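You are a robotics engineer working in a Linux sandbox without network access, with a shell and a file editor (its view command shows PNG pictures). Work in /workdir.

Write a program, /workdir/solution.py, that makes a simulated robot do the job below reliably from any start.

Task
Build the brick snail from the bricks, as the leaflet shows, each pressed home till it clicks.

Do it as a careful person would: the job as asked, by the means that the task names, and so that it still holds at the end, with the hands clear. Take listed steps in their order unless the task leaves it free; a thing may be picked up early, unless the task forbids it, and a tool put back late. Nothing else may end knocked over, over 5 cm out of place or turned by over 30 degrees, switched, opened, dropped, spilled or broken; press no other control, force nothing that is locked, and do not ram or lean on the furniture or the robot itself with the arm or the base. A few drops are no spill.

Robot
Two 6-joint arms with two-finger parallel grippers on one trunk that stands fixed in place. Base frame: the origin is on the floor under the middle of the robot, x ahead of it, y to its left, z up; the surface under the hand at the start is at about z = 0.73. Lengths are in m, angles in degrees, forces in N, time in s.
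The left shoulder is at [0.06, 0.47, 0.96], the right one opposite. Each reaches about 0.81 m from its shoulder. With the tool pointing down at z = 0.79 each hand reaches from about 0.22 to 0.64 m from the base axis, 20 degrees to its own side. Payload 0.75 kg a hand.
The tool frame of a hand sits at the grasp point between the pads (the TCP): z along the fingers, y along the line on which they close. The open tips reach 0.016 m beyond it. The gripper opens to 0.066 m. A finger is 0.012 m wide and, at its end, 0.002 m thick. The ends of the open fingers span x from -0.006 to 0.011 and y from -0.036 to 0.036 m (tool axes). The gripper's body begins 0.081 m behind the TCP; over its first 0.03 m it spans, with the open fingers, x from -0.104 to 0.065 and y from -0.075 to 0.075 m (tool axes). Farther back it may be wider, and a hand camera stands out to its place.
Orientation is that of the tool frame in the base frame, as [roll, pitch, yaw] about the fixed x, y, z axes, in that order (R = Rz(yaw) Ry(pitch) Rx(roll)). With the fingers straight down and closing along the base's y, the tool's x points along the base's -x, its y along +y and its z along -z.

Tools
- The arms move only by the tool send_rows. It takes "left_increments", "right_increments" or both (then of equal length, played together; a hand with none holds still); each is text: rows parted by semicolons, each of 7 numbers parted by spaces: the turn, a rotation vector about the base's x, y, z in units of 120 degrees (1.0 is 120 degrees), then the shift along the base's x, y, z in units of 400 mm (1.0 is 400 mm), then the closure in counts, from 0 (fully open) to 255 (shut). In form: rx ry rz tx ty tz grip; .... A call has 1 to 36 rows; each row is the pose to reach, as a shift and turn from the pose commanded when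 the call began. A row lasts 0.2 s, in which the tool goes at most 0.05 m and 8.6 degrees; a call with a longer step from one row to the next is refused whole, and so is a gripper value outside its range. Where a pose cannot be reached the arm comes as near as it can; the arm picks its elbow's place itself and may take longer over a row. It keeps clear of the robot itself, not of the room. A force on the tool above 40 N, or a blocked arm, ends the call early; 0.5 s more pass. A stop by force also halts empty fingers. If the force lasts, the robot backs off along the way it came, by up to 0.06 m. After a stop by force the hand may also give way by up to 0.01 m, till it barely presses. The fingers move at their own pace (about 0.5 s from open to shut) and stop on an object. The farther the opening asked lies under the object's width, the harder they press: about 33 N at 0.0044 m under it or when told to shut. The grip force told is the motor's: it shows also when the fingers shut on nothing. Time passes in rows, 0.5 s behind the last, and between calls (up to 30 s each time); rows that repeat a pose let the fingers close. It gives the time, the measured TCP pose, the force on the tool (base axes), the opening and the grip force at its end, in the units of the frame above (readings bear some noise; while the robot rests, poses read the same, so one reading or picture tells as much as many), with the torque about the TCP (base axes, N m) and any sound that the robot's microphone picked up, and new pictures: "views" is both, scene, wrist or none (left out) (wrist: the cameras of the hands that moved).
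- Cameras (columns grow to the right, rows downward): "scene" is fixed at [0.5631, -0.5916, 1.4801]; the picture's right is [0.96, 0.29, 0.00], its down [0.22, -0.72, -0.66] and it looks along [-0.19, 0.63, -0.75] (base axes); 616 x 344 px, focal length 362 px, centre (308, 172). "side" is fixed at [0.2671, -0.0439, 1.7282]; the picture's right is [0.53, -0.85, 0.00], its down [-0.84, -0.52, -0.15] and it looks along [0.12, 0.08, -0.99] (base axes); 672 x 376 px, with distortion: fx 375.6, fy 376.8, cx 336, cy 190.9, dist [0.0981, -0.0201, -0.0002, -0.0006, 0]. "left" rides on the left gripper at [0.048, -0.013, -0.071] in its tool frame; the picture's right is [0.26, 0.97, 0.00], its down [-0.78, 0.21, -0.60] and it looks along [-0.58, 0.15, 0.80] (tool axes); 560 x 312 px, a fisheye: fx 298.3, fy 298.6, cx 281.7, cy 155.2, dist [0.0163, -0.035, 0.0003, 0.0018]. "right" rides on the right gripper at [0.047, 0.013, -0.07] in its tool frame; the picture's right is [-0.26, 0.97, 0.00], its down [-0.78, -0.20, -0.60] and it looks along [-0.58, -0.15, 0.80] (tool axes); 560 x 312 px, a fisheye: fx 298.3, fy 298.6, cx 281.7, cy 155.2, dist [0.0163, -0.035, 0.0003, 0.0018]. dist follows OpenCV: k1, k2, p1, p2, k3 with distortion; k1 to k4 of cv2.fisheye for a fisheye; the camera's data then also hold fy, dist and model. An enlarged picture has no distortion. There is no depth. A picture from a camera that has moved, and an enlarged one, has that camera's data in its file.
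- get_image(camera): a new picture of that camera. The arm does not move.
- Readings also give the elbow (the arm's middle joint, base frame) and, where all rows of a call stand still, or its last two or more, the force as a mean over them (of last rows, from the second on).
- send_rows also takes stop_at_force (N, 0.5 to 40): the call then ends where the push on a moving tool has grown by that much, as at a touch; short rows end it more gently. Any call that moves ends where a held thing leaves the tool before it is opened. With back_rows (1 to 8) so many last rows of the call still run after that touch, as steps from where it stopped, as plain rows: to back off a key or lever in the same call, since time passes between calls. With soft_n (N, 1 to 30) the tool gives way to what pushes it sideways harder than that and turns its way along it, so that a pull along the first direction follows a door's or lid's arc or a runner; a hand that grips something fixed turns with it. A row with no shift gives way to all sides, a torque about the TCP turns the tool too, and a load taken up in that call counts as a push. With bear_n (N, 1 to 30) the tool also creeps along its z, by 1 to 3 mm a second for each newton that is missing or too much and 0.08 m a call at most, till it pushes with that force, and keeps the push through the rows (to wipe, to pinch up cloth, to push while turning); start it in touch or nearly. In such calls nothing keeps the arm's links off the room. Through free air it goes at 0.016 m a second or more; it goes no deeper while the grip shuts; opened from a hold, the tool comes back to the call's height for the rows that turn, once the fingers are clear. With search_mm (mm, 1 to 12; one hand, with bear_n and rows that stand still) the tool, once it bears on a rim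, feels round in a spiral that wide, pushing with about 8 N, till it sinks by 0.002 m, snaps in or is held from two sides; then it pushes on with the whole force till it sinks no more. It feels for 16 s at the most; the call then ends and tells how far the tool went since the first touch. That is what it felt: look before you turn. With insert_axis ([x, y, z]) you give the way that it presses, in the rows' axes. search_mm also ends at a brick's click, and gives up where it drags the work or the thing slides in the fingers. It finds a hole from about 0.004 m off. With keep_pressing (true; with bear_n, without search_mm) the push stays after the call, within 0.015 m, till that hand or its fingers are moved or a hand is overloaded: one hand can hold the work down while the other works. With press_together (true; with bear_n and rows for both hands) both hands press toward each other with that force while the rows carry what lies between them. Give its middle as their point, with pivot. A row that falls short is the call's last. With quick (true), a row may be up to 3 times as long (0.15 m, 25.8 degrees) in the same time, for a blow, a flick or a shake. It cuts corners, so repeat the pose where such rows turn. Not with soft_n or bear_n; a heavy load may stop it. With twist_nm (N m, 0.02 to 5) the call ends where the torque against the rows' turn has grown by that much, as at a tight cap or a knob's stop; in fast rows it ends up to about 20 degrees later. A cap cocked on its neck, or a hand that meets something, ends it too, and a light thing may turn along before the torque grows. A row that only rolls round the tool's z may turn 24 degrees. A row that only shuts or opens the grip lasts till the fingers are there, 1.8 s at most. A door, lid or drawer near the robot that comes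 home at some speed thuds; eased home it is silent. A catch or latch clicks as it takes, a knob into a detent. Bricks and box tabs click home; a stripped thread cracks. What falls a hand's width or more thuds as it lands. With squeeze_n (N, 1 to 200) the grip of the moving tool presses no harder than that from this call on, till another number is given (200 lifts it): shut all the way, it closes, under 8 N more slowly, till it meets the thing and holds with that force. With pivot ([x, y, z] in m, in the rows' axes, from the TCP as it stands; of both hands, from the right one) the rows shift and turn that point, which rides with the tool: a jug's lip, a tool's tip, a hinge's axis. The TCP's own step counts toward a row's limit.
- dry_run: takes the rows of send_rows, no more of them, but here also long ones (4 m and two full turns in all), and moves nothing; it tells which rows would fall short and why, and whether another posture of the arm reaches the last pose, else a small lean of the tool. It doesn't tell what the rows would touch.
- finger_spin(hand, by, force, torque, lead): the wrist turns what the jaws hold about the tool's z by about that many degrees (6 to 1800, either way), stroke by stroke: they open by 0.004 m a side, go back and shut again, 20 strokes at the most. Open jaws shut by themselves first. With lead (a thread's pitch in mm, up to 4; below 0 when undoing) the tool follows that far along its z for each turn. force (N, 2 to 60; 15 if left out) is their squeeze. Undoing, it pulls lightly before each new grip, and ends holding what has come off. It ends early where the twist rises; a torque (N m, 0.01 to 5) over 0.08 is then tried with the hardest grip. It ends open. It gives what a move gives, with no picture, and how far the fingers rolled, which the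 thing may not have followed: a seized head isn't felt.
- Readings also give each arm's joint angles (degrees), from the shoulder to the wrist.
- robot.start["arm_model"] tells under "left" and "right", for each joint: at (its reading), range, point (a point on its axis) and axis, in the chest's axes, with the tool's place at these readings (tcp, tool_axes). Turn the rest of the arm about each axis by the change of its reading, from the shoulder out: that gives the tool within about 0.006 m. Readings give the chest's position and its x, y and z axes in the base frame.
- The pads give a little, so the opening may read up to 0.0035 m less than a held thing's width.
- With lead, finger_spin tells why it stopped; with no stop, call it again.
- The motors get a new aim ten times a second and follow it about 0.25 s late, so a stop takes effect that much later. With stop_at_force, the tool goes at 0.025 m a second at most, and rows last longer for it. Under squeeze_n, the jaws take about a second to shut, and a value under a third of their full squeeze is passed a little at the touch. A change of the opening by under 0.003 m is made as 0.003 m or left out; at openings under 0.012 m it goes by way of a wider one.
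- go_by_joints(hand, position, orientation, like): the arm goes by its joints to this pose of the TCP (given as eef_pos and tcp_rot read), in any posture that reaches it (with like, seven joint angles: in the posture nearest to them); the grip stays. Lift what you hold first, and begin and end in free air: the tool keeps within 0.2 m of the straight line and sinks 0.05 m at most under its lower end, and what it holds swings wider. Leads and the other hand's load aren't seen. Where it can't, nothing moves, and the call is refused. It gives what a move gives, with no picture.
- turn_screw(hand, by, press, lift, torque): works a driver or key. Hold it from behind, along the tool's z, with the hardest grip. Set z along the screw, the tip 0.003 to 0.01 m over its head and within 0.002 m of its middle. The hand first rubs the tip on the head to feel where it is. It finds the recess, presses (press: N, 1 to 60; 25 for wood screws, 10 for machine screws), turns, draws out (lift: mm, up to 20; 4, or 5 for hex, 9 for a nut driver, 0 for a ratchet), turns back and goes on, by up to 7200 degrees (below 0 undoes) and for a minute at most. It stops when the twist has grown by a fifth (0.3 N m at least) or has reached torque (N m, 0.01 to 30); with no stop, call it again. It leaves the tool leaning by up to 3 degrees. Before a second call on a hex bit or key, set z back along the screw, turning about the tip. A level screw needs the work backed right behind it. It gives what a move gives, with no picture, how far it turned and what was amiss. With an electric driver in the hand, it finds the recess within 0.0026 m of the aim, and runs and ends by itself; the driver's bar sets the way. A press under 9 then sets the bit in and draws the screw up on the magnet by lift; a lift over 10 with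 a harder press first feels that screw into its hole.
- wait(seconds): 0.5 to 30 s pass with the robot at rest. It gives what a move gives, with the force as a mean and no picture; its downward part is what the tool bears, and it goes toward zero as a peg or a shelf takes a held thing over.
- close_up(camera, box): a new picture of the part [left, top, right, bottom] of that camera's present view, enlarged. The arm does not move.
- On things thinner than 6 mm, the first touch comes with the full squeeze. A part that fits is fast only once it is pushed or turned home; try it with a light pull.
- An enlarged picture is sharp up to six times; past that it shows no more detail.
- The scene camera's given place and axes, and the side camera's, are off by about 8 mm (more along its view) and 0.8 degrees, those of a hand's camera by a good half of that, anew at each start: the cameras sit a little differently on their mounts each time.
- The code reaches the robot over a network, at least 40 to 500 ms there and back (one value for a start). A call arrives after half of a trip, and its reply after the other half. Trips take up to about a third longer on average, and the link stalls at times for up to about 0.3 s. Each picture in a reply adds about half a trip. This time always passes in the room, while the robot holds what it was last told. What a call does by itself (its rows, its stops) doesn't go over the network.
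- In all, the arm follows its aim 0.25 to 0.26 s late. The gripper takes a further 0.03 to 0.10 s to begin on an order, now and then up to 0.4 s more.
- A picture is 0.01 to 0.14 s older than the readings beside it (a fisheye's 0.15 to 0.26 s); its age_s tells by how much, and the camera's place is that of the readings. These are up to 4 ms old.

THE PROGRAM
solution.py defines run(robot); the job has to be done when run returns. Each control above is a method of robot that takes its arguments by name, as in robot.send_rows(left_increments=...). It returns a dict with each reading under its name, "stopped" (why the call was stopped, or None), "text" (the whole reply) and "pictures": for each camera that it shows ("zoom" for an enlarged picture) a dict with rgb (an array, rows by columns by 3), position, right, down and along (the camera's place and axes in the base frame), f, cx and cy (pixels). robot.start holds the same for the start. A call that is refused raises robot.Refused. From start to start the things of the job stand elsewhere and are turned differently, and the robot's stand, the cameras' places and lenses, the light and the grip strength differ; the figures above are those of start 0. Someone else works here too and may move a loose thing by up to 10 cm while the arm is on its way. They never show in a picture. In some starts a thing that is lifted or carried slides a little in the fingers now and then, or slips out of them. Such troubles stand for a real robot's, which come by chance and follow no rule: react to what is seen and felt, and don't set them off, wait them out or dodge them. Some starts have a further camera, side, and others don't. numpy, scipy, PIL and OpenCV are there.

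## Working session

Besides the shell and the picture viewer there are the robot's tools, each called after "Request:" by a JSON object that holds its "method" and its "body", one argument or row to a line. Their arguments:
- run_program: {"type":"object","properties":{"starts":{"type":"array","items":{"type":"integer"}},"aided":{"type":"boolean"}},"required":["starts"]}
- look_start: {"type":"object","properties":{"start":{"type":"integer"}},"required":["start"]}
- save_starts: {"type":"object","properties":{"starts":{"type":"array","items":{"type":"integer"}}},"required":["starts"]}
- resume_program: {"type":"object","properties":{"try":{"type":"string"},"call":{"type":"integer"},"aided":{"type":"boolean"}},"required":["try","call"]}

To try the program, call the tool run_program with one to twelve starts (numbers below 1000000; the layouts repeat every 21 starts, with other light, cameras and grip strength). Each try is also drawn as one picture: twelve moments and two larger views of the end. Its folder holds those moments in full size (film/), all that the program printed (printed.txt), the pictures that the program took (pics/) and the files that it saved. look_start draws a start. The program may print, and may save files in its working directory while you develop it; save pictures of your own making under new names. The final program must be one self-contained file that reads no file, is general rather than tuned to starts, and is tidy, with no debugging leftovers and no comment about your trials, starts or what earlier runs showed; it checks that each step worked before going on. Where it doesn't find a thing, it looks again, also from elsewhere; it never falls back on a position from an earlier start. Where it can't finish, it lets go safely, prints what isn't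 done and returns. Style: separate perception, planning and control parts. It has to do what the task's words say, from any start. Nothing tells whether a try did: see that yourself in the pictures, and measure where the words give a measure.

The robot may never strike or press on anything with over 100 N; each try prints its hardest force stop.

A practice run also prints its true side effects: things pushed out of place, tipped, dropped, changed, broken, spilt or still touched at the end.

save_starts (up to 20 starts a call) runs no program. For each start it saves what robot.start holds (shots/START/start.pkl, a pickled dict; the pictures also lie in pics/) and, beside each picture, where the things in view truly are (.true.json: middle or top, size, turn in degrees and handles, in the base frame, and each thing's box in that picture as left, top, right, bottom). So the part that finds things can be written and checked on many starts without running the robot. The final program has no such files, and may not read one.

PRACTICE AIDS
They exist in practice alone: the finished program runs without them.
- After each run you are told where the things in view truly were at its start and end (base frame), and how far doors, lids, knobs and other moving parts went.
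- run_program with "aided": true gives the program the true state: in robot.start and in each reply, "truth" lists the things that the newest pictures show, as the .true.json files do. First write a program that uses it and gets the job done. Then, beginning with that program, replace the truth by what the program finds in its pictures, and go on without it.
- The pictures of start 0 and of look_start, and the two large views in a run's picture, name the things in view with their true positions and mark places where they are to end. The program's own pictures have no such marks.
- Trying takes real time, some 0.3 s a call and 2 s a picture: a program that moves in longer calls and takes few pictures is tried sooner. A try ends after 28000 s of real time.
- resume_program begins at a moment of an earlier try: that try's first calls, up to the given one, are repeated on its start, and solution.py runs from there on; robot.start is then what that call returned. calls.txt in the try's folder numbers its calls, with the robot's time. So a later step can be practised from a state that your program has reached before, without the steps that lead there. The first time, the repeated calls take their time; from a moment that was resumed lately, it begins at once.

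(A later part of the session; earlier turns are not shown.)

Request:
{"method": "run_program", "body": {
  "starts": [412,413,414,415,416,417,418,419,420,421,422,423],
  "aided": false
}}

```text
start 412: the program ran to its end; ended at 823 s after 485 calls; force stops 0; side effects: none; picture: runs/059_start412/film.png
truly, at the start (base frame, m): green base plate middle [0.399, -0.145, 0.735], turned -93.0 degrees; yellow two-by-two sloped brick middle [0.264, -0.388, 0.742], turned -143.0 degrees; yellow two-by-four brick middle [0.274, -0.081, 0.742], turned 0.0 degrees; yellow two-by-four brick middle [0.539, -0.142, 0.742], turned 9.0 degrees; red two-by-three brick middle [0.56, 0.038, 0.742], turned 8.0 degrees; white two-by-three brick middle [0.281, -0.311, 0.742], turned 68.0 degrees; yellow two-by-two brick middle [0.403, 0.11, 0.742], turned 152.0 degrees; white two-by-two brick middle [0.291, 0.021, 0.742], turned -76.0 degrees; blue two-by-four brick middle [0.468, -0.311, 0.742], turned 155.0 degrees; red two-by-two sloped brick middle [0.307, -0.21, 0.742], turned -134.0 degrees; white two-by-two brick middle [0.324, -0.434, 0.742], turned -74.0 degrees; red two-by-two sloped brick middle [0.38, 0.247, 0.742], turned -12.0 degrees; yellow two-by-three brick middle [0.432, 0.005, 0.742], turned 28.0 degrees; black round brick middle [0.55, 0.13, 0.742], turned 123.0 degrees; black round brick middle [0.307, 0.11, 0.742], turned 18.0 degrees; sticker middle [0.431, 0.325, 0.805], turned -90.0 degrees
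truly, at the end (base frame, m): green base plate middle [0.379, -0.157, 0.735], turned -94.0 degrees; yellow two-by-two sloped brick middle [0.383, -0.093, 0.748], turned 86.0 degrees; yellow two-by-four brick middle [0.376, -0.205, 0.748], turned 86.0 degrees; yellow two-by-four brick middle [0.38, -0.141, 0.748], turned 86.0 degrees; red two-by-three brick middle [0.382, -0.117, 0.767], turned 86.0 degrees; white two-by-three brick middle [0.379, -0.165, 0.767], turned 86.0 degrees; yellow two-by-two brick middle [0.375, -0.221, 0.767], turned 176.0 degrees; white two-by-two brick middle [0.38, -0.141, 0.806], turned -94.0 degrees; blue two-by-four brick middle [0.379, -0.157, 0.787], turned -94.0 degrees; red two-by-two sloped brick middle [0.382, -0.109, 0.806], turned 86.0 degrees; white two-by-two brick middle [0.382, -0.109, 0.787], turned -4.0 degrees; red two-by-two sloped brick middle [0.378, -0.173, 0.806], turned -94.0 degrees; yellow two-by-three brick middle [0.375, -0.229, 0.786], turned 86.0 degrees; black round brick middle [0.382, -0.246, 0.806], turned 34.0 degrees; black round brick middle [0.366, -0.245, 0.806], turned -72.0 degrees; sticker middle [0.431, 0.325, 0.805], turned -90.0 degrees
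truly, parts that move: gift box front wall turns from 90 (shut) to 0 (open) degrees: 0 at the start, 0 to 0 on the way, 0 at the end
The snail is built; every brick clicked and was seen in its place.

start 413: the program ran to its end; ended at 1332 s after 740 calls; force stops 0; side effects: none; picture: runs/059_start413/film.png
truly, at the start (base frame, m): green base plate middle [0.424, 0.111, 0.735], turned -102.0 degrees; yellow two-by-two sloped brick middle [0.428, -0.16, 0.742], turned -173.0 degrees; yellow two-by-four brick middle [0.298, 0.067, 0.742], turned 36.0 degrees; yellow two-by-four brick middle [0.364, -0.225, 0.742], turned 19.0 degrees; red two-by-three brick middle [0.384, 0.281, 0.742], turned 13.0 degrees; white two-by-three brick middle [0.39, -0.072, 0.742], turned -169.0 degrees; yellow two-by-two brick middle [0.275, 0.252, 0.742], turned 48.0 degrees; white two-by-two brick middle [0.268, -0.042, 0.742], turned -76.0 degrees; blue two-by-four brick middle [0.559, -0.251, 0.742], turned -14.0 degrees; red two-by-two sloped brick middle [0.578, -0.073, 0.742], turned -13.0 degrees; white two-by-two brick middle [0.281, -0.212, 0.742], turned 142.0 degrees; red two-by-two sloped brick middle [0.549, 0.081, 0.742], turned -74.0 degrees; yellow two-by-three brick middle [0.511, -0.088, 0.742], turned 72.0 degrees; black round brick middle [0.592, 0.179, 0.742], turned -130.0 degrees; black round brick middle [0.581, 0.012, 0.742], turned -128.0 degrees; sticker middle [0.431, 0.375, 0.805], turned -90.0 degrees
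truly, at the end (base frame, m): green base plate middle [0.397, 0.125, 0.735], turned -98.0 degrees; yellow two-by-two sloped brick middle [0.388, 0.062, 0.748], turned -98.0 degrees; yellow two-by-four brick middle [0.404, 0.173, 0.748], turned 82.0 degrees; yellow two-by-four brick middle [0.395, 0.11, 0.748], turned 82.0 degrees; red two-by-three brick middle [0.391, 0.086, 0.767], turned -98.0 degrees; white two-by-three brick middle [0.398, 0.133, 0.767], turned -98.0 degrees; yellow two-by-two brick middle [0.406, 0.189, 0.767], turned -8.0 degrees; white two-by-two brick middle [0.39, 0.078, 0.787], turned -98.0 degrees; blue two-by-four brick middle [0.397, 0.126, 0.786], turned 82.0 degrees; red two-by-two sloped brick middle [0.399, 0.141, 0.806], turned 82.0 degrees; white two-by-two brick middle [0.395, 0.11, 0.806], turned 82.0 degrees; red two-by-two sloped brick middle [0.39, 0.078, 0.806], turned -98.0 degrees; yellow two-by-three brick middle [0.407, 0.197, 0.787], turned 82.0 degrees; black round brick middle [0.418, 0.212, 0.806], turned -134.0 degrees; black round brick middle [0.402, 0.214, 0.806], turned -149.0 degrees; sticker middle [0.431, 0.375, 0.805], turned -90.0 degrees
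truly, parts that move: gift box front wall turns from 90 (shut) to 0 (open) degrees: 0 at the start, 0 to 0 on the way, 0 at the end
Setback with the yellow 2x2 slope: the yellow 2x2 slope is not where it was seen.
The snail is built; every brick clicked and was seen in its place.

start 414: the program ran to its end; ended at 969 s after 490 calls; force stops 0; side effects: none; picture: runs/059_start414/film.png
truly, at the start (base frame, m): green base plate middle [0.437, 0.003, 0.735], turned 96.0 degrees; yellow two-by-two sloped brick middle [0.527, -0.23, 0.742], turned -66.0 degrees; yellow two-by-four brick middle [0.332, 0.296, 0.742], turned 93.0 degrees; yellow two-by-four brick middle [0.496, 0.158, 0.742], turned 10.0 degrees; red two-by-three brick middle [0.274, 0.383, 0.742], turned -46.0 degrees; white two-by-three brick middle [0.532, -0.147, 0.742], turned -73.0 degrees; yellow two-by-two brick middle [0.477, 0.295, 0.742], turned 51.0 degrees; white two-by-two brick middle [0.538, 0.064, 0.742], turned 58.0 degrees; blue two-by-four brick middle [0.308, -0.124, 0.742], turned 99.0 degrees; red two-by-two sloped brick middle [0.383, -0.249, 0.742], turned 177.0 degrees; white two-by-two brick middle [0.392, -0.145, 0.742], turned 123.0 degrees; red two-by-two sloped brick middle [0.389, 0.329, 0.742], turned -65.0 degrees; yellow two-by-three brick middle [0.302, 0.166, 0.742], turned -82.0 degrees; black round brick middle [0.253, 0.017, 0.742], turned -54.0 degrees; black round brick middle [0.358, 0.173, 0.742], turned 178.0 degrees; sticker middle [0.431, 0.475, 0.805], turned -90.0 degrees
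truly, at the end (base frame, m): green base plate middle [0.372, 0.059, 0.735], turned 52.0 degrees; yellow two-by-two sloped brick middle [0.333, 0.008, 0.748], turned -128.0 degrees; yellow two-by-four brick middle [0.363, 0.046, 0.748], turned 52.0 degrees; yellow two-by-four brick middle [0.402, 0.097, 0.748], turned -128.0 degrees; red two-by-three brick middle [0.348, 0.027, 0.767], turned -128.0 degrees; white two-by-three brick middle [0.377, 0.065, 0.767], turned -128.0 degrees; yellow two-by-two brick middle [0.411, 0.11, 0.767], turned -38.0 degrees; white two-by-two brick middle [0.343, 0.021, 0.787], turned -38.0 degrees; blue two-by-four brick middle [0.372, 0.059, 0.787], turned 52.0 degrees; red two-by-two sloped brick middle [0.382, 0.072, 0.806], turned 52.0 degrees; white two-by-two brick middle [0.362, 0.047, 0.806], turned 52.0 degrees; red two-by-two sloped brick middle [0.343, 0.021, 0.806], turned -128.0 degrees; yellow two-by-three brick middle [0.416, 0.116, 0.787], turned -128.0 degrees; black round brick middle [0.42, 0.134, 0.806], turned -80.0 degrees; black round brick middle [0.432, 0.124, 0.806], turned -166.0 degrees; sticker middle [0.431, 0.475, 0.805], turned -90.0 degrees
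truly, parts that move: gift box right front ear turns from 90 (shut) to 0 (open) degrees: -0 at the start, -0 to -0 on the way, -0 at the end
The snail is built; every brick clicked and was seen in its place.

start 415: the program ran to its end; ended at 985 s after 551 calls; force stops 0; side effects: none; picture: runs/059_start415/film.png
truly, at the start (base frame, m): green base plate middle [0.584, -0.101, 0.735], turned -101.0 degrees; yellow two-by-two sloped brick middle [0.455, -0.189, 0.742], turned 105.0 degrees; yellow two-by-four brick middle [0.557, 0.073, 0.742], turned -88.0 degrees; yellow two-by-four brick middle [0.31, -0.203, 0.742], turned 108.0 degrees; red two-by-three brick middle [0.503, 0.166, 0.742], turned -2.0 degrees; white two-by-three brick middle [0.357, -0.298, 0.742], turned -52.0 degrees; yellow two-by-two brick middle [0.331, 0.186, 0.742], turned 144.0 degrees; white two-by-two brick middle [0.412, -0.122, 0.742], turned -154.0 degrees; blue two-by-four brick middle [0.511, -0.376, 0.742], turned -60.0 degrees; red two-by-two sloped brick middle [0.562, -0.28, 0.742], turned -108.0 degrees; white two-by-two brick middle [0.667, -0.355, 0.742], turned -35.0 degrees; red two-by-two sloped brick middle [0.454, -0.028, 0.742], turned -24.0 degrees; yellow two-by-three brick middle [0.328, -0.044, 0.742], turned 160.0 degrees; black round brick middle [0.51, 0.072, 0.742], turned 154.0 degrees; black round brick middle [0.43, 0.039, 0.742], turned 121.0 degrees; sticker middle [0.481, 0.325, 0.805], turned -90.0 degrees
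truly, at the end (base frame, m): green base plate middle [0.461, -0.217, 0.735], turned -117.0 degrees; yellow two-by-two sloped brick middle [0.49, -0.159, 0.748], turned 63.0 degrees; yellow two-by-four brick middle [0.468, -0.202, 0.748], turned -117.0 degrees; yellow two-by-four brick middle [0.439, -0.259, 0.748], turned 63.0 degrees; red two-by-three brick middle [0.479, -0.181, 0.767], turned -117.0 degrees; white two-by-three brick middle [0.457, -0.224, 0.767], turned 63.0 degrees; yellow two-by-two brick middle [0.432, -0.274, 0.767], turned 153.0 degrees; white two-by-two brick middle [0.483, -0.174, 0.787], turned -117.0 degrees; blue two-by-four brick middle [0.461, -0.217, 0.787], turned 63.0 degrees; red two-by-two sloped brick middle [0.483, -0.174, 0.806], turned 63.0 degrees; white two-by-two brick middle [0.468, -0.202, 0.806], turned -27.0 degrees; red two-by-two sloped brick middle [0.454, -0.231, 0.806], turned -117.0 degrees; yellow two-by-three brick middle [0.428, -0.281, 0.786], turned -117.0 degrees; black round brick middle [0.428, -0.299, 0.806], turned 63.0 degrees; black round brick middle [0.414, -0.292, 0.806], turned 5.0 degrees; sticker middle [0.481, 0.325, 0.805], turned -90.0 degrees
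truly, parts that move: gift box right front ear turns from 90 (shut) to 0 (open) degrees: -0 at the start, -0 to -0 on the way, -0 at the end; gift box front wall turns from 90 (shut) to 0 (open) degrees: 0 at the start, 0 to 0 on the way, 0 at the end
The snail is built; every brick clicked and was seen in its place.

start 416: the program ran to its end; ended at 1034 s after 611 calls; force stops 0; side effects: none; picture: runs/059_start416/film.png
truly, at the start (base frame, m): green base plate middle [0.479, -0.121, 0.735], turned 161.0 degrees; yellow two-by-two sloped brick middle [0.555, 0.019, 0.742], turned -48.0 degrees; yellow two-by-four brick middle [0.366, 0.239, 0.742], turned -40.0 degrees; yellow two-by-four brick middle [0.283, -0.117, 0.742], turned -172.0 degrees; red two-by-three brick middle [0.457, 0.102, 0.742], turned -149.0 degrees; white two-by-three brick middle [0.328, -0.271, 0.742], turned -79.0 degrees; yellow two-by-two brick middle [0.444, 0.191, 0.742], turned -52.0 degrees; white two-by-two brick middle [0.517, 0.207, 0.742], turned 68.0 degrees; blue two-by-four brick middle [0.539, -0.294, 0.742], turned -115.0 degrees; red two-by-two sloped brick middle [0.332, -0.026, 0.742], turned 98.0 degrees; white two-by-two brick middle [0.318, -0.169, 0.742], turned 94.0 degrees; red two-by-two sloped brick middle [0.33, 0.077, 0.742], turned 37.0 degrees; yellow two-by-three brick middle [0.248, -0.002, 0.742], turned 53.0 degrees; black round brick middle [0.568, 0.153, 0.742], turned 28.0 degrees; black round brick middle [0.409, 0.014, 0.742], turned -146.0 degrees; sticker middle [0.431, 0.425, 0.805], turned -90.0 degrees
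truly, at the end (base frame, m): green base plate middle [0.447, -0.145, 0.735], turned 146.0 degrees; yellow two-by-two sloped brick middle [0.5, -0.181, 0.748], turned -34.0 degrees; yellow two-by-four brick middle [0.46, -0.154, 0.748], turned 146.0 degrees; yellow two-by-four brick middle [0.407, -0.118, 0.748], turned 146.0 degrees; red two-by-three brick middle [0.48, -0.167, 0.767], turned 146.0 degrees; white two-by-three brick middle [0.441, -0.14, 0.767], turned 146.0 degrees; yellow two-by-two brick middle [0.394, -0.109, 0.767], turned 146.0 degrees; white two-by-two brick middle [0.46, -0.154, 0.806], turned -34.0 degrees; blue two-by-four brick middle [0.447, -0.145, 0.787], turned 146.0 degrees; red two-by-two sloped brick middle [0.487, -0.172, 0.806], turned -34.0 degrees; white two-by-two brick middle [0.487, -0.172, 0.786], turned -34.0 degrees; red two-by-two sloped brick middle [0.434, -0.136, 0.806], turned 146.0 degrees; yellow two-by-three brick middle [0.388, -0.105, 0.787], turned -34.0 degrees; black round brick middle [0.37, -0.102, 0.806], turned 15.0 degrees; black round brick middle [0.379, -0.089, 0.806], turned -161.0 degrees; sticker middle [0.431, 0.425, 0.805], turned -90.0 degrees
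truly, parts that move: gift box right front ear turns from 90 (shut) to 0 (open) degrees: -0 at the start, -0 to -0 on the way, -0 at the end; gift box front wall turns from 90 (shut) to 0 (open) degrees: 0 at the start, 0 to 0 on the way, 0 at the end
The snail is built; every brick clicked and was seen in its place.

start 417: the program ran to its end; ended at 1433 s after 797 calls; force stops 0; side effects: none; picture: runs/059_start417/film.png
truly, at the start (base frame, m): green base plate middle [0.529, -0.102, 0.735], turned 94.0 degrees; yellow two-by-two sloped brick middle [0.313, -0.128, 0.742], turned -50.0 degrees; yellow two-by-four brick middle [0.515, 0.125, 0.742], turned -156.0 degrees; yellow two-by-four brick middle [0.397, -0.202, 0.742], turned -129.0 degrees; red two-by-three brick middle [0.463, 0.294, 0.742], turned -91.0 degrees; white two-by-three brick middle [0.373, -0.048, 0.742], turned 43.0 degrees; yellow two-by-two brick middle [0.562, 0.231, 0.742], turned -6.0 degrees; white two-by-two brick middle [0.612, 0.055, 0.742], turned -30.0 degrees; blue two-by-four brick middle [0.527, -0.291, 0.742], turned 35.0 degrees; red two-by-two sloped brick middle [0.414, -0.115, 0.742], turned 173.0 degrees; white two-by-two brick middle [0.33, 0.031, 0.742], turned -94.0 degrees; red two-by-two sloped brick middle [0.442, 0.227, 0.742], turned 13.0 degrees; yellow two-by-three brick middle [0.358, 0.331, 0.742], turned -19.0 degrees; black round brick middle [0.509, 0.029, 0.742], turned -80.0 degrees; black round brick middle [0.517, 0.258, 0.742], turned 139.0 degrees; sticker middle [0.481, 0.425, 0.805], turned -90.0 degrees
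truly, at the end (base frame, m): green base plate middle [0.454, -0.17, 0.735], turned 123.0 degrees; yellow two-by-two sloped brick middle [0.419, -0.116, 0.748], turned 123.0 degrees; yellow two-by-four brick middle [0.445, -0.157, 0.748], turned 123.0 degrees; yellow two-by-four brick middle [0.48, -0.21, 0.748], turned -57.0 degrees; red two-by-three brick middle [0.432, -0.137, 0.767], turned -57.0 degrees; white two-by-three brick middle [0.458, -0.177, 0.767], turned 123.0 degrees; yellow two-by-two brick middle [0.489, -0.224, 0.767], turned -147.0 degrees; white two-by-two brick middle [0.445, -0.157, 0.806], turned 33.0 degrees; blue two-by-four brick middle [0.454, -0.17, 0.787], turned 123.0 degrees; red two-by-two sloped brick middle [0.428, -0.13, 0.806], turned 123.0 degrees; white two-by-two brick middle [0.428, -0.13, 0.786], turned -57.0 degrees; red two-by-two sloped brick middle [0.462, -0.184, 0.806], turned -57.0 degrees; yellow two-by-three brick middle [0.493, -0.23, 0.787], turned 123.0 degrees; black round brick middle [0.495, -0.248, 0.806], turned -129.0 degrees; black round brick middle [0.509, -0.239, 0.806], turned 69.0 degrees; sticker middle [0.481, 0.425, 0.805], turned -90.0 degrees
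truly, parts that move: gift box front wall turns from 90 (shut) to 0 (open) degrees: 0 at the start, 0 to 0 on the way, 0 at the end; gift box right front ear turns from 90 (shut) to 0 (open) degrees: -0 at the start, -0 to -0 on the way, -0 at the end
Setback with the black round: a brick of the model has come loose.
The snail is built; every brick clicked and was seen in its place.

start 418: the program ran to its end; ended at 1125 s after 657 calls; force stops 0; side effects: none; picture: runs/059_start418/film.png
truly, at the start (base frame, m): green base plate middle [0.453, -0.129, 0.735], turned 177.0 degrees; yellow two-by-two sloped brick middle [0.478, -0.247, 0.742], turned -83.0 degrees; yellow two-by-four brick middle [0.396, 0.109, 0.742], turned -21.0 degrees; yellow two-by-four brick middle [0.502, 0.015, 0.742], turned 111.0 degrees; red two-by-three brick middle [0.24, -0.101, 0.742], turned -118.0 degrees; white two-by-three brick middle [0.32, -0.38, 0.742], turned -172.0 degrees; yellow two-by-two brick middle [0.313, -0.018, 0.742], turned -68.0 degrees; white two-by-two brick middle [0.477, 0.205, 0.742], turned -155.0 degrees; blue two-by-four brick middle [0.372, -0.276, 0.742], turned -5.0 degrees; red two-by-two sloped brick middle [0.26, -0.194, 0.742], turned -170.0 degrees; white two-by-two brick middle [0.241, -0.284, 0.742], turned 62.0 degrees; red two-by-two sloped brick middle [0.24, 0.088, 0.742], turned 63.0 degrees; yellow two-by-three brick middle [0.314, 0.069, 0.742], turned -158.0 degrees; black round brick middle [0.212, 0.218, 0.742], turned -129.0 degrees; black round brick middle [0.268, 0.232, 0.742], turned -178.0 degrees; sticker middle [0.381, 0.375, 0.805], turned -90.0 degrees
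truly, at the end (base frame, m): green base plate middle [0.411, -0.144, 0.735], turned 178.0 degrees; yellow two-by-two sloped brick middle [0.475, -0.147, 0.748], turned -2.0 degrees; yellow two-by-four brick middle [0.427, -0.145, 0.748], turned 178.0 degrees; yellow two-by-four brick middle [0.363, -0.142, 0.748], turned -2.0 degrees; red two-by-three brick middle [0.451, -0.146, 0.767], turned 178.0 degrees; white two-by-three brick middle [0.403, -0.144, 0.767], turned 178.0 degrees; yellow two-by-two brick middle [0.347, -0.142, 0.767], turned -92.0 degrees; white two-by-two brick middle [0.427, -0.145, 0.806], turned 178.0 degrees; blue two-by-four brick middle [0.411, -0.144, 0.786], turned -2.0 degrees; red two-by-two sloped brick middle [0.459, -0.146, 0.806], turned -2.0 degrees; white two-by-two brick middle [0.459, -0.146, 0.786], turned -2.0 degrees; red two-by-two sloped brick middle [0.395, -0.144, 0.806], turned 178.0 degrees; yellow two-by-three brick middle [0.339, -0.141, 0.786], turned 178.0 degrees; black round brick middle [0.323, -0.133, 0.806], turned -88.0 degrees; black round brick middle [0.323, -0.149, 0.806], turned 161.0 degrees; sticker middle [0.381, 0.375, 0.805], turned -90.0 degrees
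truly, parts that move: gift box front wall turns from 90 (shut) to 0 (open) degrees: 0 at the start, 0 to 0 on the way, 0 at the end
Setback with the white 2x3 brick: the white 2x3 brick is not where it was seen.
The snail is built; every brick clicked and was seen in its place.

start 419: the program ran to its end; ended at 976 s after 585 calls; force stops 0; side effects: none; picture: runs/059_start419/film.png
truly, at the start (base frame, m): green base plate middle [0.466, -0.117, 0.735], turned 83.0 degrees; yellow two-by-two sloped brick middle [0.304, -0.28, 0.742], turned -87.0 degrees; yellow two-by-four brick middle [0.257, -0.038, 0.742], turned -165.0 degrees; yellow two-by-four brick middle [0.422, 0.02, 0.742], turned 179.0 degrees; red two-by-three brick middle [0.369, 0.146, 0.742], turned 78.0 degrees; white two-by-three brick middle [0.394, -0.398, 0.742], turned -96.0 degrees; yellow two-by-two brick middle [0.31, 0.083, 0.742], turned -7.0 degrees; white two-by-two brick middle [0.541, 0.058, 0.742], turned -156.0 degrees; blue two-by-four brick middle [0.409, -0.333, 0.742], turned -14.0 degrees; red two-by-two sloped brick middle [0.336, -0.096, 0.742], turned 127.0 degrees; white two-by-two brick middle [0.311, -0.158, 0.742], turned 127.0 degrees; red two-by-two sloped brick middle [0.241, 0.029, 0.742], turned -85.0 degrees; yellow two-by-three brick middle [0.288, 0.282, 0.742], turned -21.0 degrees; black round brick middle [0.421, 0.064, 0.742], turned 13.0 degrees; black round brick middle [0.491, 0.181, 0.742], turned -164.0 degrees; sticker middle [0.381, 0.325, 0.805], turned -90.0 degrees
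truly, at the end (base frame, m): green base plate middle [0.405, -0.169, 0.735], turned 81.0 degrees; yellow two-by-two sloped brick middle [0.415, -0.106, 0.748], turned 81.0 degrees; yellow two-by-four brick middle [0.397, -0.216, 0.748], turned -99.0 degrees; yellow two-by-four brick middle [0.407, -0.153, 0.748], turned 81.0 degrees; red two-by-three brick middle [0.411, -0.13, 0.767], turned 81.0 degrees; white two-by-three brick middle [0.403, -0.177, 0.767], turned -99.0 degrees; yellow two-by-two brick middle [0.394, -0.232, 0.767], turned 81.0 degrees; white two-by-two brick middle [0.407, -0.153, 0.806], turned -99.0 degrees; blue two-by-four brick middle [0.405, -0.169, 0.786], turned 81.0 degrees; red two-by-two sloped brick middle [0.413, -0.122, 0.806], turned 81.0 degrees; white two-by-two brick middle [0.412, -0.122, 0.786], turned 171.0 degrees; red two-by-two sloped brick middle [0.402, -0.185, 0.806], turned -99.0 degrees; yellow two-by-three brick middle [0.393, -0.24, 0.786], turned -99.0 degrees; black round brick middle [0.382, -0.255, 0.806], turned -73.0 degrees; black round brick middle [0.398, -0.257, 0.806], turned 102.0 degrees; sticker middle [0.381, 0.325, 0.805], turned -90.0 degrees
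truly, parts that move: gift box front wall turns from 90 (shut) to 0 (open) degrees: 0 at the start, 0 to 0 on the way, 0 at the end
Not sure: the yellow 2x4 brick of layer 1 is set, but was not both heard and seen to go home.

start 420: the program ran to its end; ended at 1058 s after 619 calls; force stops 0; side effects: none; picture: runs/059_start420/film.png
truly, at the start (base frame, m): green base plate middle [0.526, -0.086, 0.735], turned -90.0 degrees; yellow two-by-two sloped brick middle [0.375, -0.221, 0.742], turned 52.0 degrees; yellow two-by-four brick middle [0.514, 0.12, 0.742], turned 5.0 degrees; yellow two-by-four brick middle [0.453, -0.264, 0.742], turned 176.0 degrees; red two-by-three brick middle [0.534, 0.247, 0.742], turned 137.0 degrees; white two-by-three brick middle [0.438, -0.324, 0.742], turned -167.0 degrees; yellow two-by-two brick middle [0.401, 0.247, 0.742], turned -29.0 degrees; white two-by-two brick middle [0.35, -0.019, 0.742], turned 149.0 degrees; blue two-by-four brick middle [0.63, -0.117, 0.742], turned 132.0 degrees; red two-by-two sloped brick middle [0.419, 0.108, 0.742], turned -55.0 degrees; white two-by-two brick middle [0.401, -0.11, 0.742], turned -164.0 degrees; red two-by-two sloped brick middle [0.444, 0.344, 0.742], turned 46.0 degrees; yellow two-by-three brick middle [0.703, 0.254, 0.742], turned 5.0 degrees; black round brick middle [0.606, 0.13, 0.742], turned 20.0 degrees; black round brick middle [0.478, 0.046, 0.742], turned 173.0 degrees; sticker middle [0.481, 0.425, 0.805], turned -90.0 degrees
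truly, at the end (base frame, m): green base plate middle [0.454, -0.197, 0.735], turned -92.0 degrees; yellow two-by-two sloped brick middle [0.457, -0.133, 0.748], turned 88.0 degrees; yellow two-by-four brick middle [0.455, -0.181, 0.748], turned -92.0 degrees; yellow two-by-four brick middle [0.453, -0.245, 0.748], turned -92.0 degrees; red two-by-three brick middle [0.456, -0.157, 0.767], turned 88.0 degrees; white two-by-three brick middle [0.454, -0.205, 0.767], turned -92.0 degrees; yellow two-by-two brick middle [0.452, -0.261, 0.767], turned -2.0 degrees; white two-by-two brick middle [0.456, -0.149, 0.786], turned 178.0 degrees; blue two-by-four brick middle [0.454, -0.197, 0.786], turned -92.0 degrees; red two-by-two sloped brick middle [0.456, -0.149, 0.806], turned 88.0 degrees; white two-by-two brick middle [0.455, -0.181, 0.806], turned -92.0 degrees; red two-by-two sloped brick middle [0.454, -0.213, 0.806], turned -92.0 degrees; yellow two-by-three brick middle [0.452, -0.269, 0.787], turned -92.0 degrees; black round brick middle [0.459, -0.285, 0.806], turned -53.0 degrees; black round brick middle [0.443, -0.285, 0.806], turned 95.0 degrees; sticker middle [0.481, 0.425, 0.805], turned -90.0 degrees
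truly, parts that move: gift box front wall turns from 90 (shut) to 0 (open) degrees: 0 at the start, 0 to 0 on the way, 0 at the end
Setback with the white 2x3 brick: the white 2x3 brick is not where it was seen.
The snail is built; every brick clicked and was seen in its place.

start 421: the program ran to its end; ended at 1275 s after 621 calls; force stops 0; side effects: none; picture: runs/059_start421/film.png
truly, at the start (base frame, m): green base plate middle [0.568, -0.123, 0.735], turned 92.0 degrees; yellow two-by-two sloped brick middle [0.662, -0.291, 0.742], turned 77.0 degrees; yellow two-by-four brick middle [0.668, -0.082, 0.742], turned -105.0 degrees; yellow two-by-four brick middle [0.43, -0.187, 0.742], turned 171.0 degrees; red two-by-three brick middle [0.489, 0.082, 0.742], turned -102.0 degrees; white two-by-three brick middle [0.362, -0.398, 0.742], turned -130.0 degrees; yellow two-by-two brick middle [0.405, 0.152, 0.742], turned -26.0 degrees; white two-by-two brick middle [0.466, -0.08, 0.742], turned 76.0 degrees; blue two-by-four brick middle [0.504, -0.38, 0.742], turned -96.0 degrees; red two-by-two sloped brick middle [0.593, -0.261, 0.742], turned 100.0 degrees; white two-by-two brick middle [0.66, -0.364, 0.742], turned 121.0 degrees; red two-by-two sloped brick middle [0.676, 0.225, 0.742], turned -43.0 degrees; yellow two-by-three brick middle [0.394, -0.093, 0.742], turned 119.0 degrees; black round brick middle [0.526, 0.19, 0.742], turned 80.0 degrees; black round brick middle [0.466, 0.019, 0.742], turned -179.0 degrees
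truly, at the end (base frame, m): green base plate middle [0.534, -0.292, 0.735], turned 91.0 degrees; yellow two-by-two sloped brick middle [0.532, -0.228, 0.748], turned 91.0 degrees; yellow two-by-four brick middle [0.533, -0.276, 0.748], turned -89.0 degrees; yellow two-by-four brick middle [0.535, -0.34, 0.748], turned -89.0 degrees; red two-by-three brick middle [0.533, -0.252, 0.767], turned -89.0 degrees; white two-by-three brick middle [0.534, -0.3, 0.767], turned -89.0 degrees; yellow two-by-two brick middle [0.535, -0.356, 0.767], turned 1.0 degrees; white two-by-two brick middle [0.532, -0.244, 0.787], turned 91.0 degrees; blue two-by-four brick middle [0.534, -0.292, 0.787], turned -89.0 degrees; red two-by-two sloped brick middle [0.532, -0.244, 0.806], turned 91.0 degrees; white two-by-two brick middle [0.533, -0.276, 0.806], turned -179.0 degrees; red two-by-two sloped brick middle [0.534, -0.308, 0.806], turned -88.0 degrees; yellow two-by-three brick middle [0.535, -0.364, 0.786], turned -89.0 degrees; black round brick middle [0.544, -0.38, 0.806], turned -19.0 degrees; black round brick middle [0.528, -0.38, 0.806], turned 107.0 degrees; gift box right front ear middle [0.377, 0.52, 0.731], turned to -0.0 degrees (shut 90.0, open 0.0)
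truly, parts that move: gift box right front ear turns from 90 (shut) to 0 (open) degrees: -0 at the start, -0 to -0 on the way, -0 at the end; gift box front wall turns from 90 (shut) to 0 (open) degrees: 0 at the start, 0 to 0 on the way, 0 at the end
The snail is built; every brick clicked and was seen in its place.

start 422: the program ran to its end; ended at 1057 s after 541 calls; force stops 0; side effects: none; picture: runs/059_start422/film.png
truly, at the start (base frame, m): green base plate middle [0.506, -0.18, 0.735], turned -179.0 degrees; yellow two-by-two sloped brick middle [0.336, -0.029, 0.742], turned 118.0 degrees; yellow two-by-four brick middle [0.489, 0.13, 0.742], turned 43.0 degrees; yellow two-by-four brick middle [0.357, -0.214, 0.742], turned 174.0 degrees; red two-by-three brick middle [0.456, -0.067, 0.742], turned -32.0 degrees; white two-by-three brick middle [0.363, -0.354, 0.742], turned 89.0 degrees; yellow two-by-two brick middle [0.327, 0.205, 0.742], turned 167.0 degrees; white two-by-two brick middle [0.625, 0.14, 0.742], turned -104.0 degrees; blue two-by-four brick middle [0.491, -0.399, 0.742], turned -163.0 degrees; red two-by-two sloped brick middle [0.577, -0.295, 0.742], turned 103.0 degrees; white two-by-two brick middle [0.446, -0.335, 0.742], turned 65.0 degrees; red two-by-two sloped brick middle [0.417, 0.032, 0.742], turned 161.0 degrees; yellow two-by-three brick middle [0.329, 0.055, 0.742], turned 88.0 degrees; black round brick middle [0.49, 0.216, 0.742], turned 34.0 degrees; black round brick middle [0.542, -0.096, 0.742], turned -21.0 degrees; brick snail leaflet middle [0.754, -0.163, 0.863], turned -93.0 degrees
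truly, at the end (base frame, m): green base plate middle [0.445, -0.209, 0.735], turned -179.0 degrees; yellow two-by-two sloped brick middle [0.509, -0.209, 0.748], turned 1.0 degrees; yellow two-by-four brick middle [0.461, -0.209, 0.748], turned -179.0 degrees; yellow two-by-four brick middle [0.397, -0.21, 0.748], turned -179.0 degrees; red two-by-three brick middle [0.485, -0.209, 0.767], turned 1.0 degrees; white two-by-three brick middle [0.437, -0.21, 0.767], turned 1.0 degrees; yellow two-by-two brick middle [0.381, -0.21, 0.767], turned 91.0 degrees; white two-by-two brick middle [0.461, -0.209, 0.806], turned -179.0 degrees; blue two-by-four brick middle [0.445, -0.209, 0.787], turned -179.0 degrees; red two-by-two sloped brick middle [0.493, -0.209, 0.806], turned 1.0 degrees; white two-by-two brick middle [0.493, -0.209, 0.787], turned 1.0 degrees; red two-by-two sloped brick middle [0.429, -0.21, 0.806], turned -179.0 degrees; yellow two-by-three brick middle [0.373, -0.21, 0.786], turned 1.0 degrees; black round brick middle [0.357, -0.219, 0.806], turned 92.0 degrees; black round brick middle [0.356, -0.203, 0.806], turned 41.0 degrees; sticker middle [0.481, 0.325, 0.805], turned -90.0 degrees
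truly, parts that move: gift box front wall turns from 90 (shut) to 0 (open) degrees: 0 at the start, 0 to 0 on the way, 0 at the end; gift box right front ear turns from 90 (shut) to 0 (open) degrees: -0 at the start, -0 to -0 on the way, -0 at the end
The snail is built; every brick clicked and was seen in its place.

start 423: the program ran to its end; ended at 987 s after 546 calls; force stops 0; side effects: none; picture: runs/059_start423/film.png
truly, at the start (base frame, m): green base plate middle [0.522, 0.095, 0.735], turned -103.0 degrees; yellow two-by-two sloped brick middle [0.446, -0.209, 0.742], turned 150.0 degrees; yellow two-by-four brick middle [0.305, 0.237, 0.742], turned -2.0 degrees; yellow two-by-four brick middle [0.288, -0.066, 0.742], turned -57.0 degrees; red two-by-three brick middle [0.312, 0.176, 0.742], turned -71.0 degrees; white two-by-three brick middle [0.261, -0.212, 0.742], turned 31.0 degrees; yellow two-by-two brick middle [0.612, 0.256, 0.742], turned -157.0 degrees; white two-by-two brick middle [0.443, 0.289, 0.742], turned 110.0 degrees; blue two-by-four brick middle [0.364, -0.168, 0.742], turned -161.0 degrees; red two-by-two sloped brick middle [0.507, -0.285, 0.742], turned 68.0 degrees; white two-by-two brick middle [0.404, -0.066, 0.742], turned -26.0 degrees; red two-by-two sloped brick middle [0.309, 0.293, 0.742], turned -166.0 degrees; yellow two-by-three brick middle [0.4, 0.073, 0.742], turned -169.0 degrees; black round brick middle [0.361, 0.01, 0.742], turned -18.0 degrees; black round brick middle [0.26, 0.317, 0.742], turned 56.0 degrees; sticker middle [0.431, 0.475, 0.805], turned -90.0 degrees
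truly, at the end (base frame, m): green base plate middle [0.487, 0.203, 0.735], turned -100.0 degrees; yellow two-by-two sloped brick middle [0.476, 0.14, 0.748], turned -100.0 degrees; yellow two-by-four brick middle [0.484, 0.188, 0.748], turned -100.0 degrees; yellow two-by-four brick middle [0.495, 0.251, 0.748], turned -100.0 degrees; red two-by-three brick middle [0.48, 0.164, 0.767], turned -99.0 degrees; white two-by-three brick middle [0.488, 0.211, 0.767], turned 80.0 degrees; yellow two-by-two brick middle [0.497, 0.267, 0.767], turned 80.0 degrees; white two-by-two brick middle [0.479, 0.156, 0.787], turned -9.0 degrees; blue two-by-four brick middle [0.486, 0.203, 0.787], turned -100.0 degrees; red two-by-two sloped brick middle [0.489, 0.219, 0.806], turned 80.0 degrees; white two-by-two brick middle [0.484, 0.188, 0.806], turned -100.0 degrees; red two-by-two sloped brick middle [0.478, 0.156, 0.806], turned -100.0 degrees; yellow two-by-three brick middle [0.498, 0.274, 0.787], turned 80.0 degrees; black round brick middle [0.493, 0.292, 0.806], turned 16.0 degrees; black round brick middle [0.509, 0.289, 0.806], turned 73.0 degrees; sticker middle [0.431, 0.475, 0.805], turned -90.0 degrees
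truly, parts that move: gift box right front ear turns from 90 (shut) to 0 (open) degrees: -0 at the start, -0 to -0 on the way, -0 at the end
The snail is built; every brick clicked and was seen in its place.
```

```bash
cd /workdir; cmp solution.py /tmp/final_059.py && echo same; ls runs | tail -14; ls runs/059_start419; for s in 412 413 414 415 416 417 418 419 420 421 422 423; do echo "== $s"; cat runs/059_start$s/printed.txt; done; head -5 runs/059_start419/calls.txt; ls runs/059_start419/film
```

```text
same
057_start408
058_start408
059_start412
059_start413
059_start414
059_start415
059_start416
059_start417
059_start418
059_start419
059_start420
059_start421
059_start422
059_start423
calls.txt
film
film.png
pics
printed.txt
solution.py
== 412
The snail is built; every brick clicked and was seen in its place.
== 413
Setback with the yellow 2x2 slope: the yellow 2x2 slope is not where it was seen.
The snail is built; every brick clicked and was seen in its place.
== 414
The snail is built; every brick clicked and was seen in its place.
== 415
The snail is built; every brick clicked and was seen in its place.
== 416
The snail is built; every brick clicked and was seen in its place.
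== 417
Setback with the black round: a brick of the model has come loose.
The snail is built; every brick clicked and was seen in its place.
== 418
Setback with the white 2x3 brick: the white 2x3 brick is not where it was seen.
The snail is built; every brick clicked and was seen in its place.
== 419
Not sure: the yellow 2x4 brick of layer 1 is set, but was not both heard and seen to go home.
== 420
Setback with the white 2x3 brick: the white 2x3 brick is not where it was seen.
The snail is built; every brick clicked and was seen in its place.
== 421
The snail is built; every brick clicked and was seen in its place.
== 422
The snail is built; every brick clicked and was seen in its place.
== 423
The snail is built; every brick clicked and was seen in its place.
1 3.0 s send_rows
2 3.9 s go_by_joints
3 7.5 s send_rows
4 11.1 s send_rows
5 11.9 s go_by_joints
00_0s.png
01_56s.png
02_95s.png
03_125s.png
04_176s.png
05_219s.png
06_321s.png
07_400s.png
08_551s.png
09_680s.png
10_885s.png
11_976s.png
```

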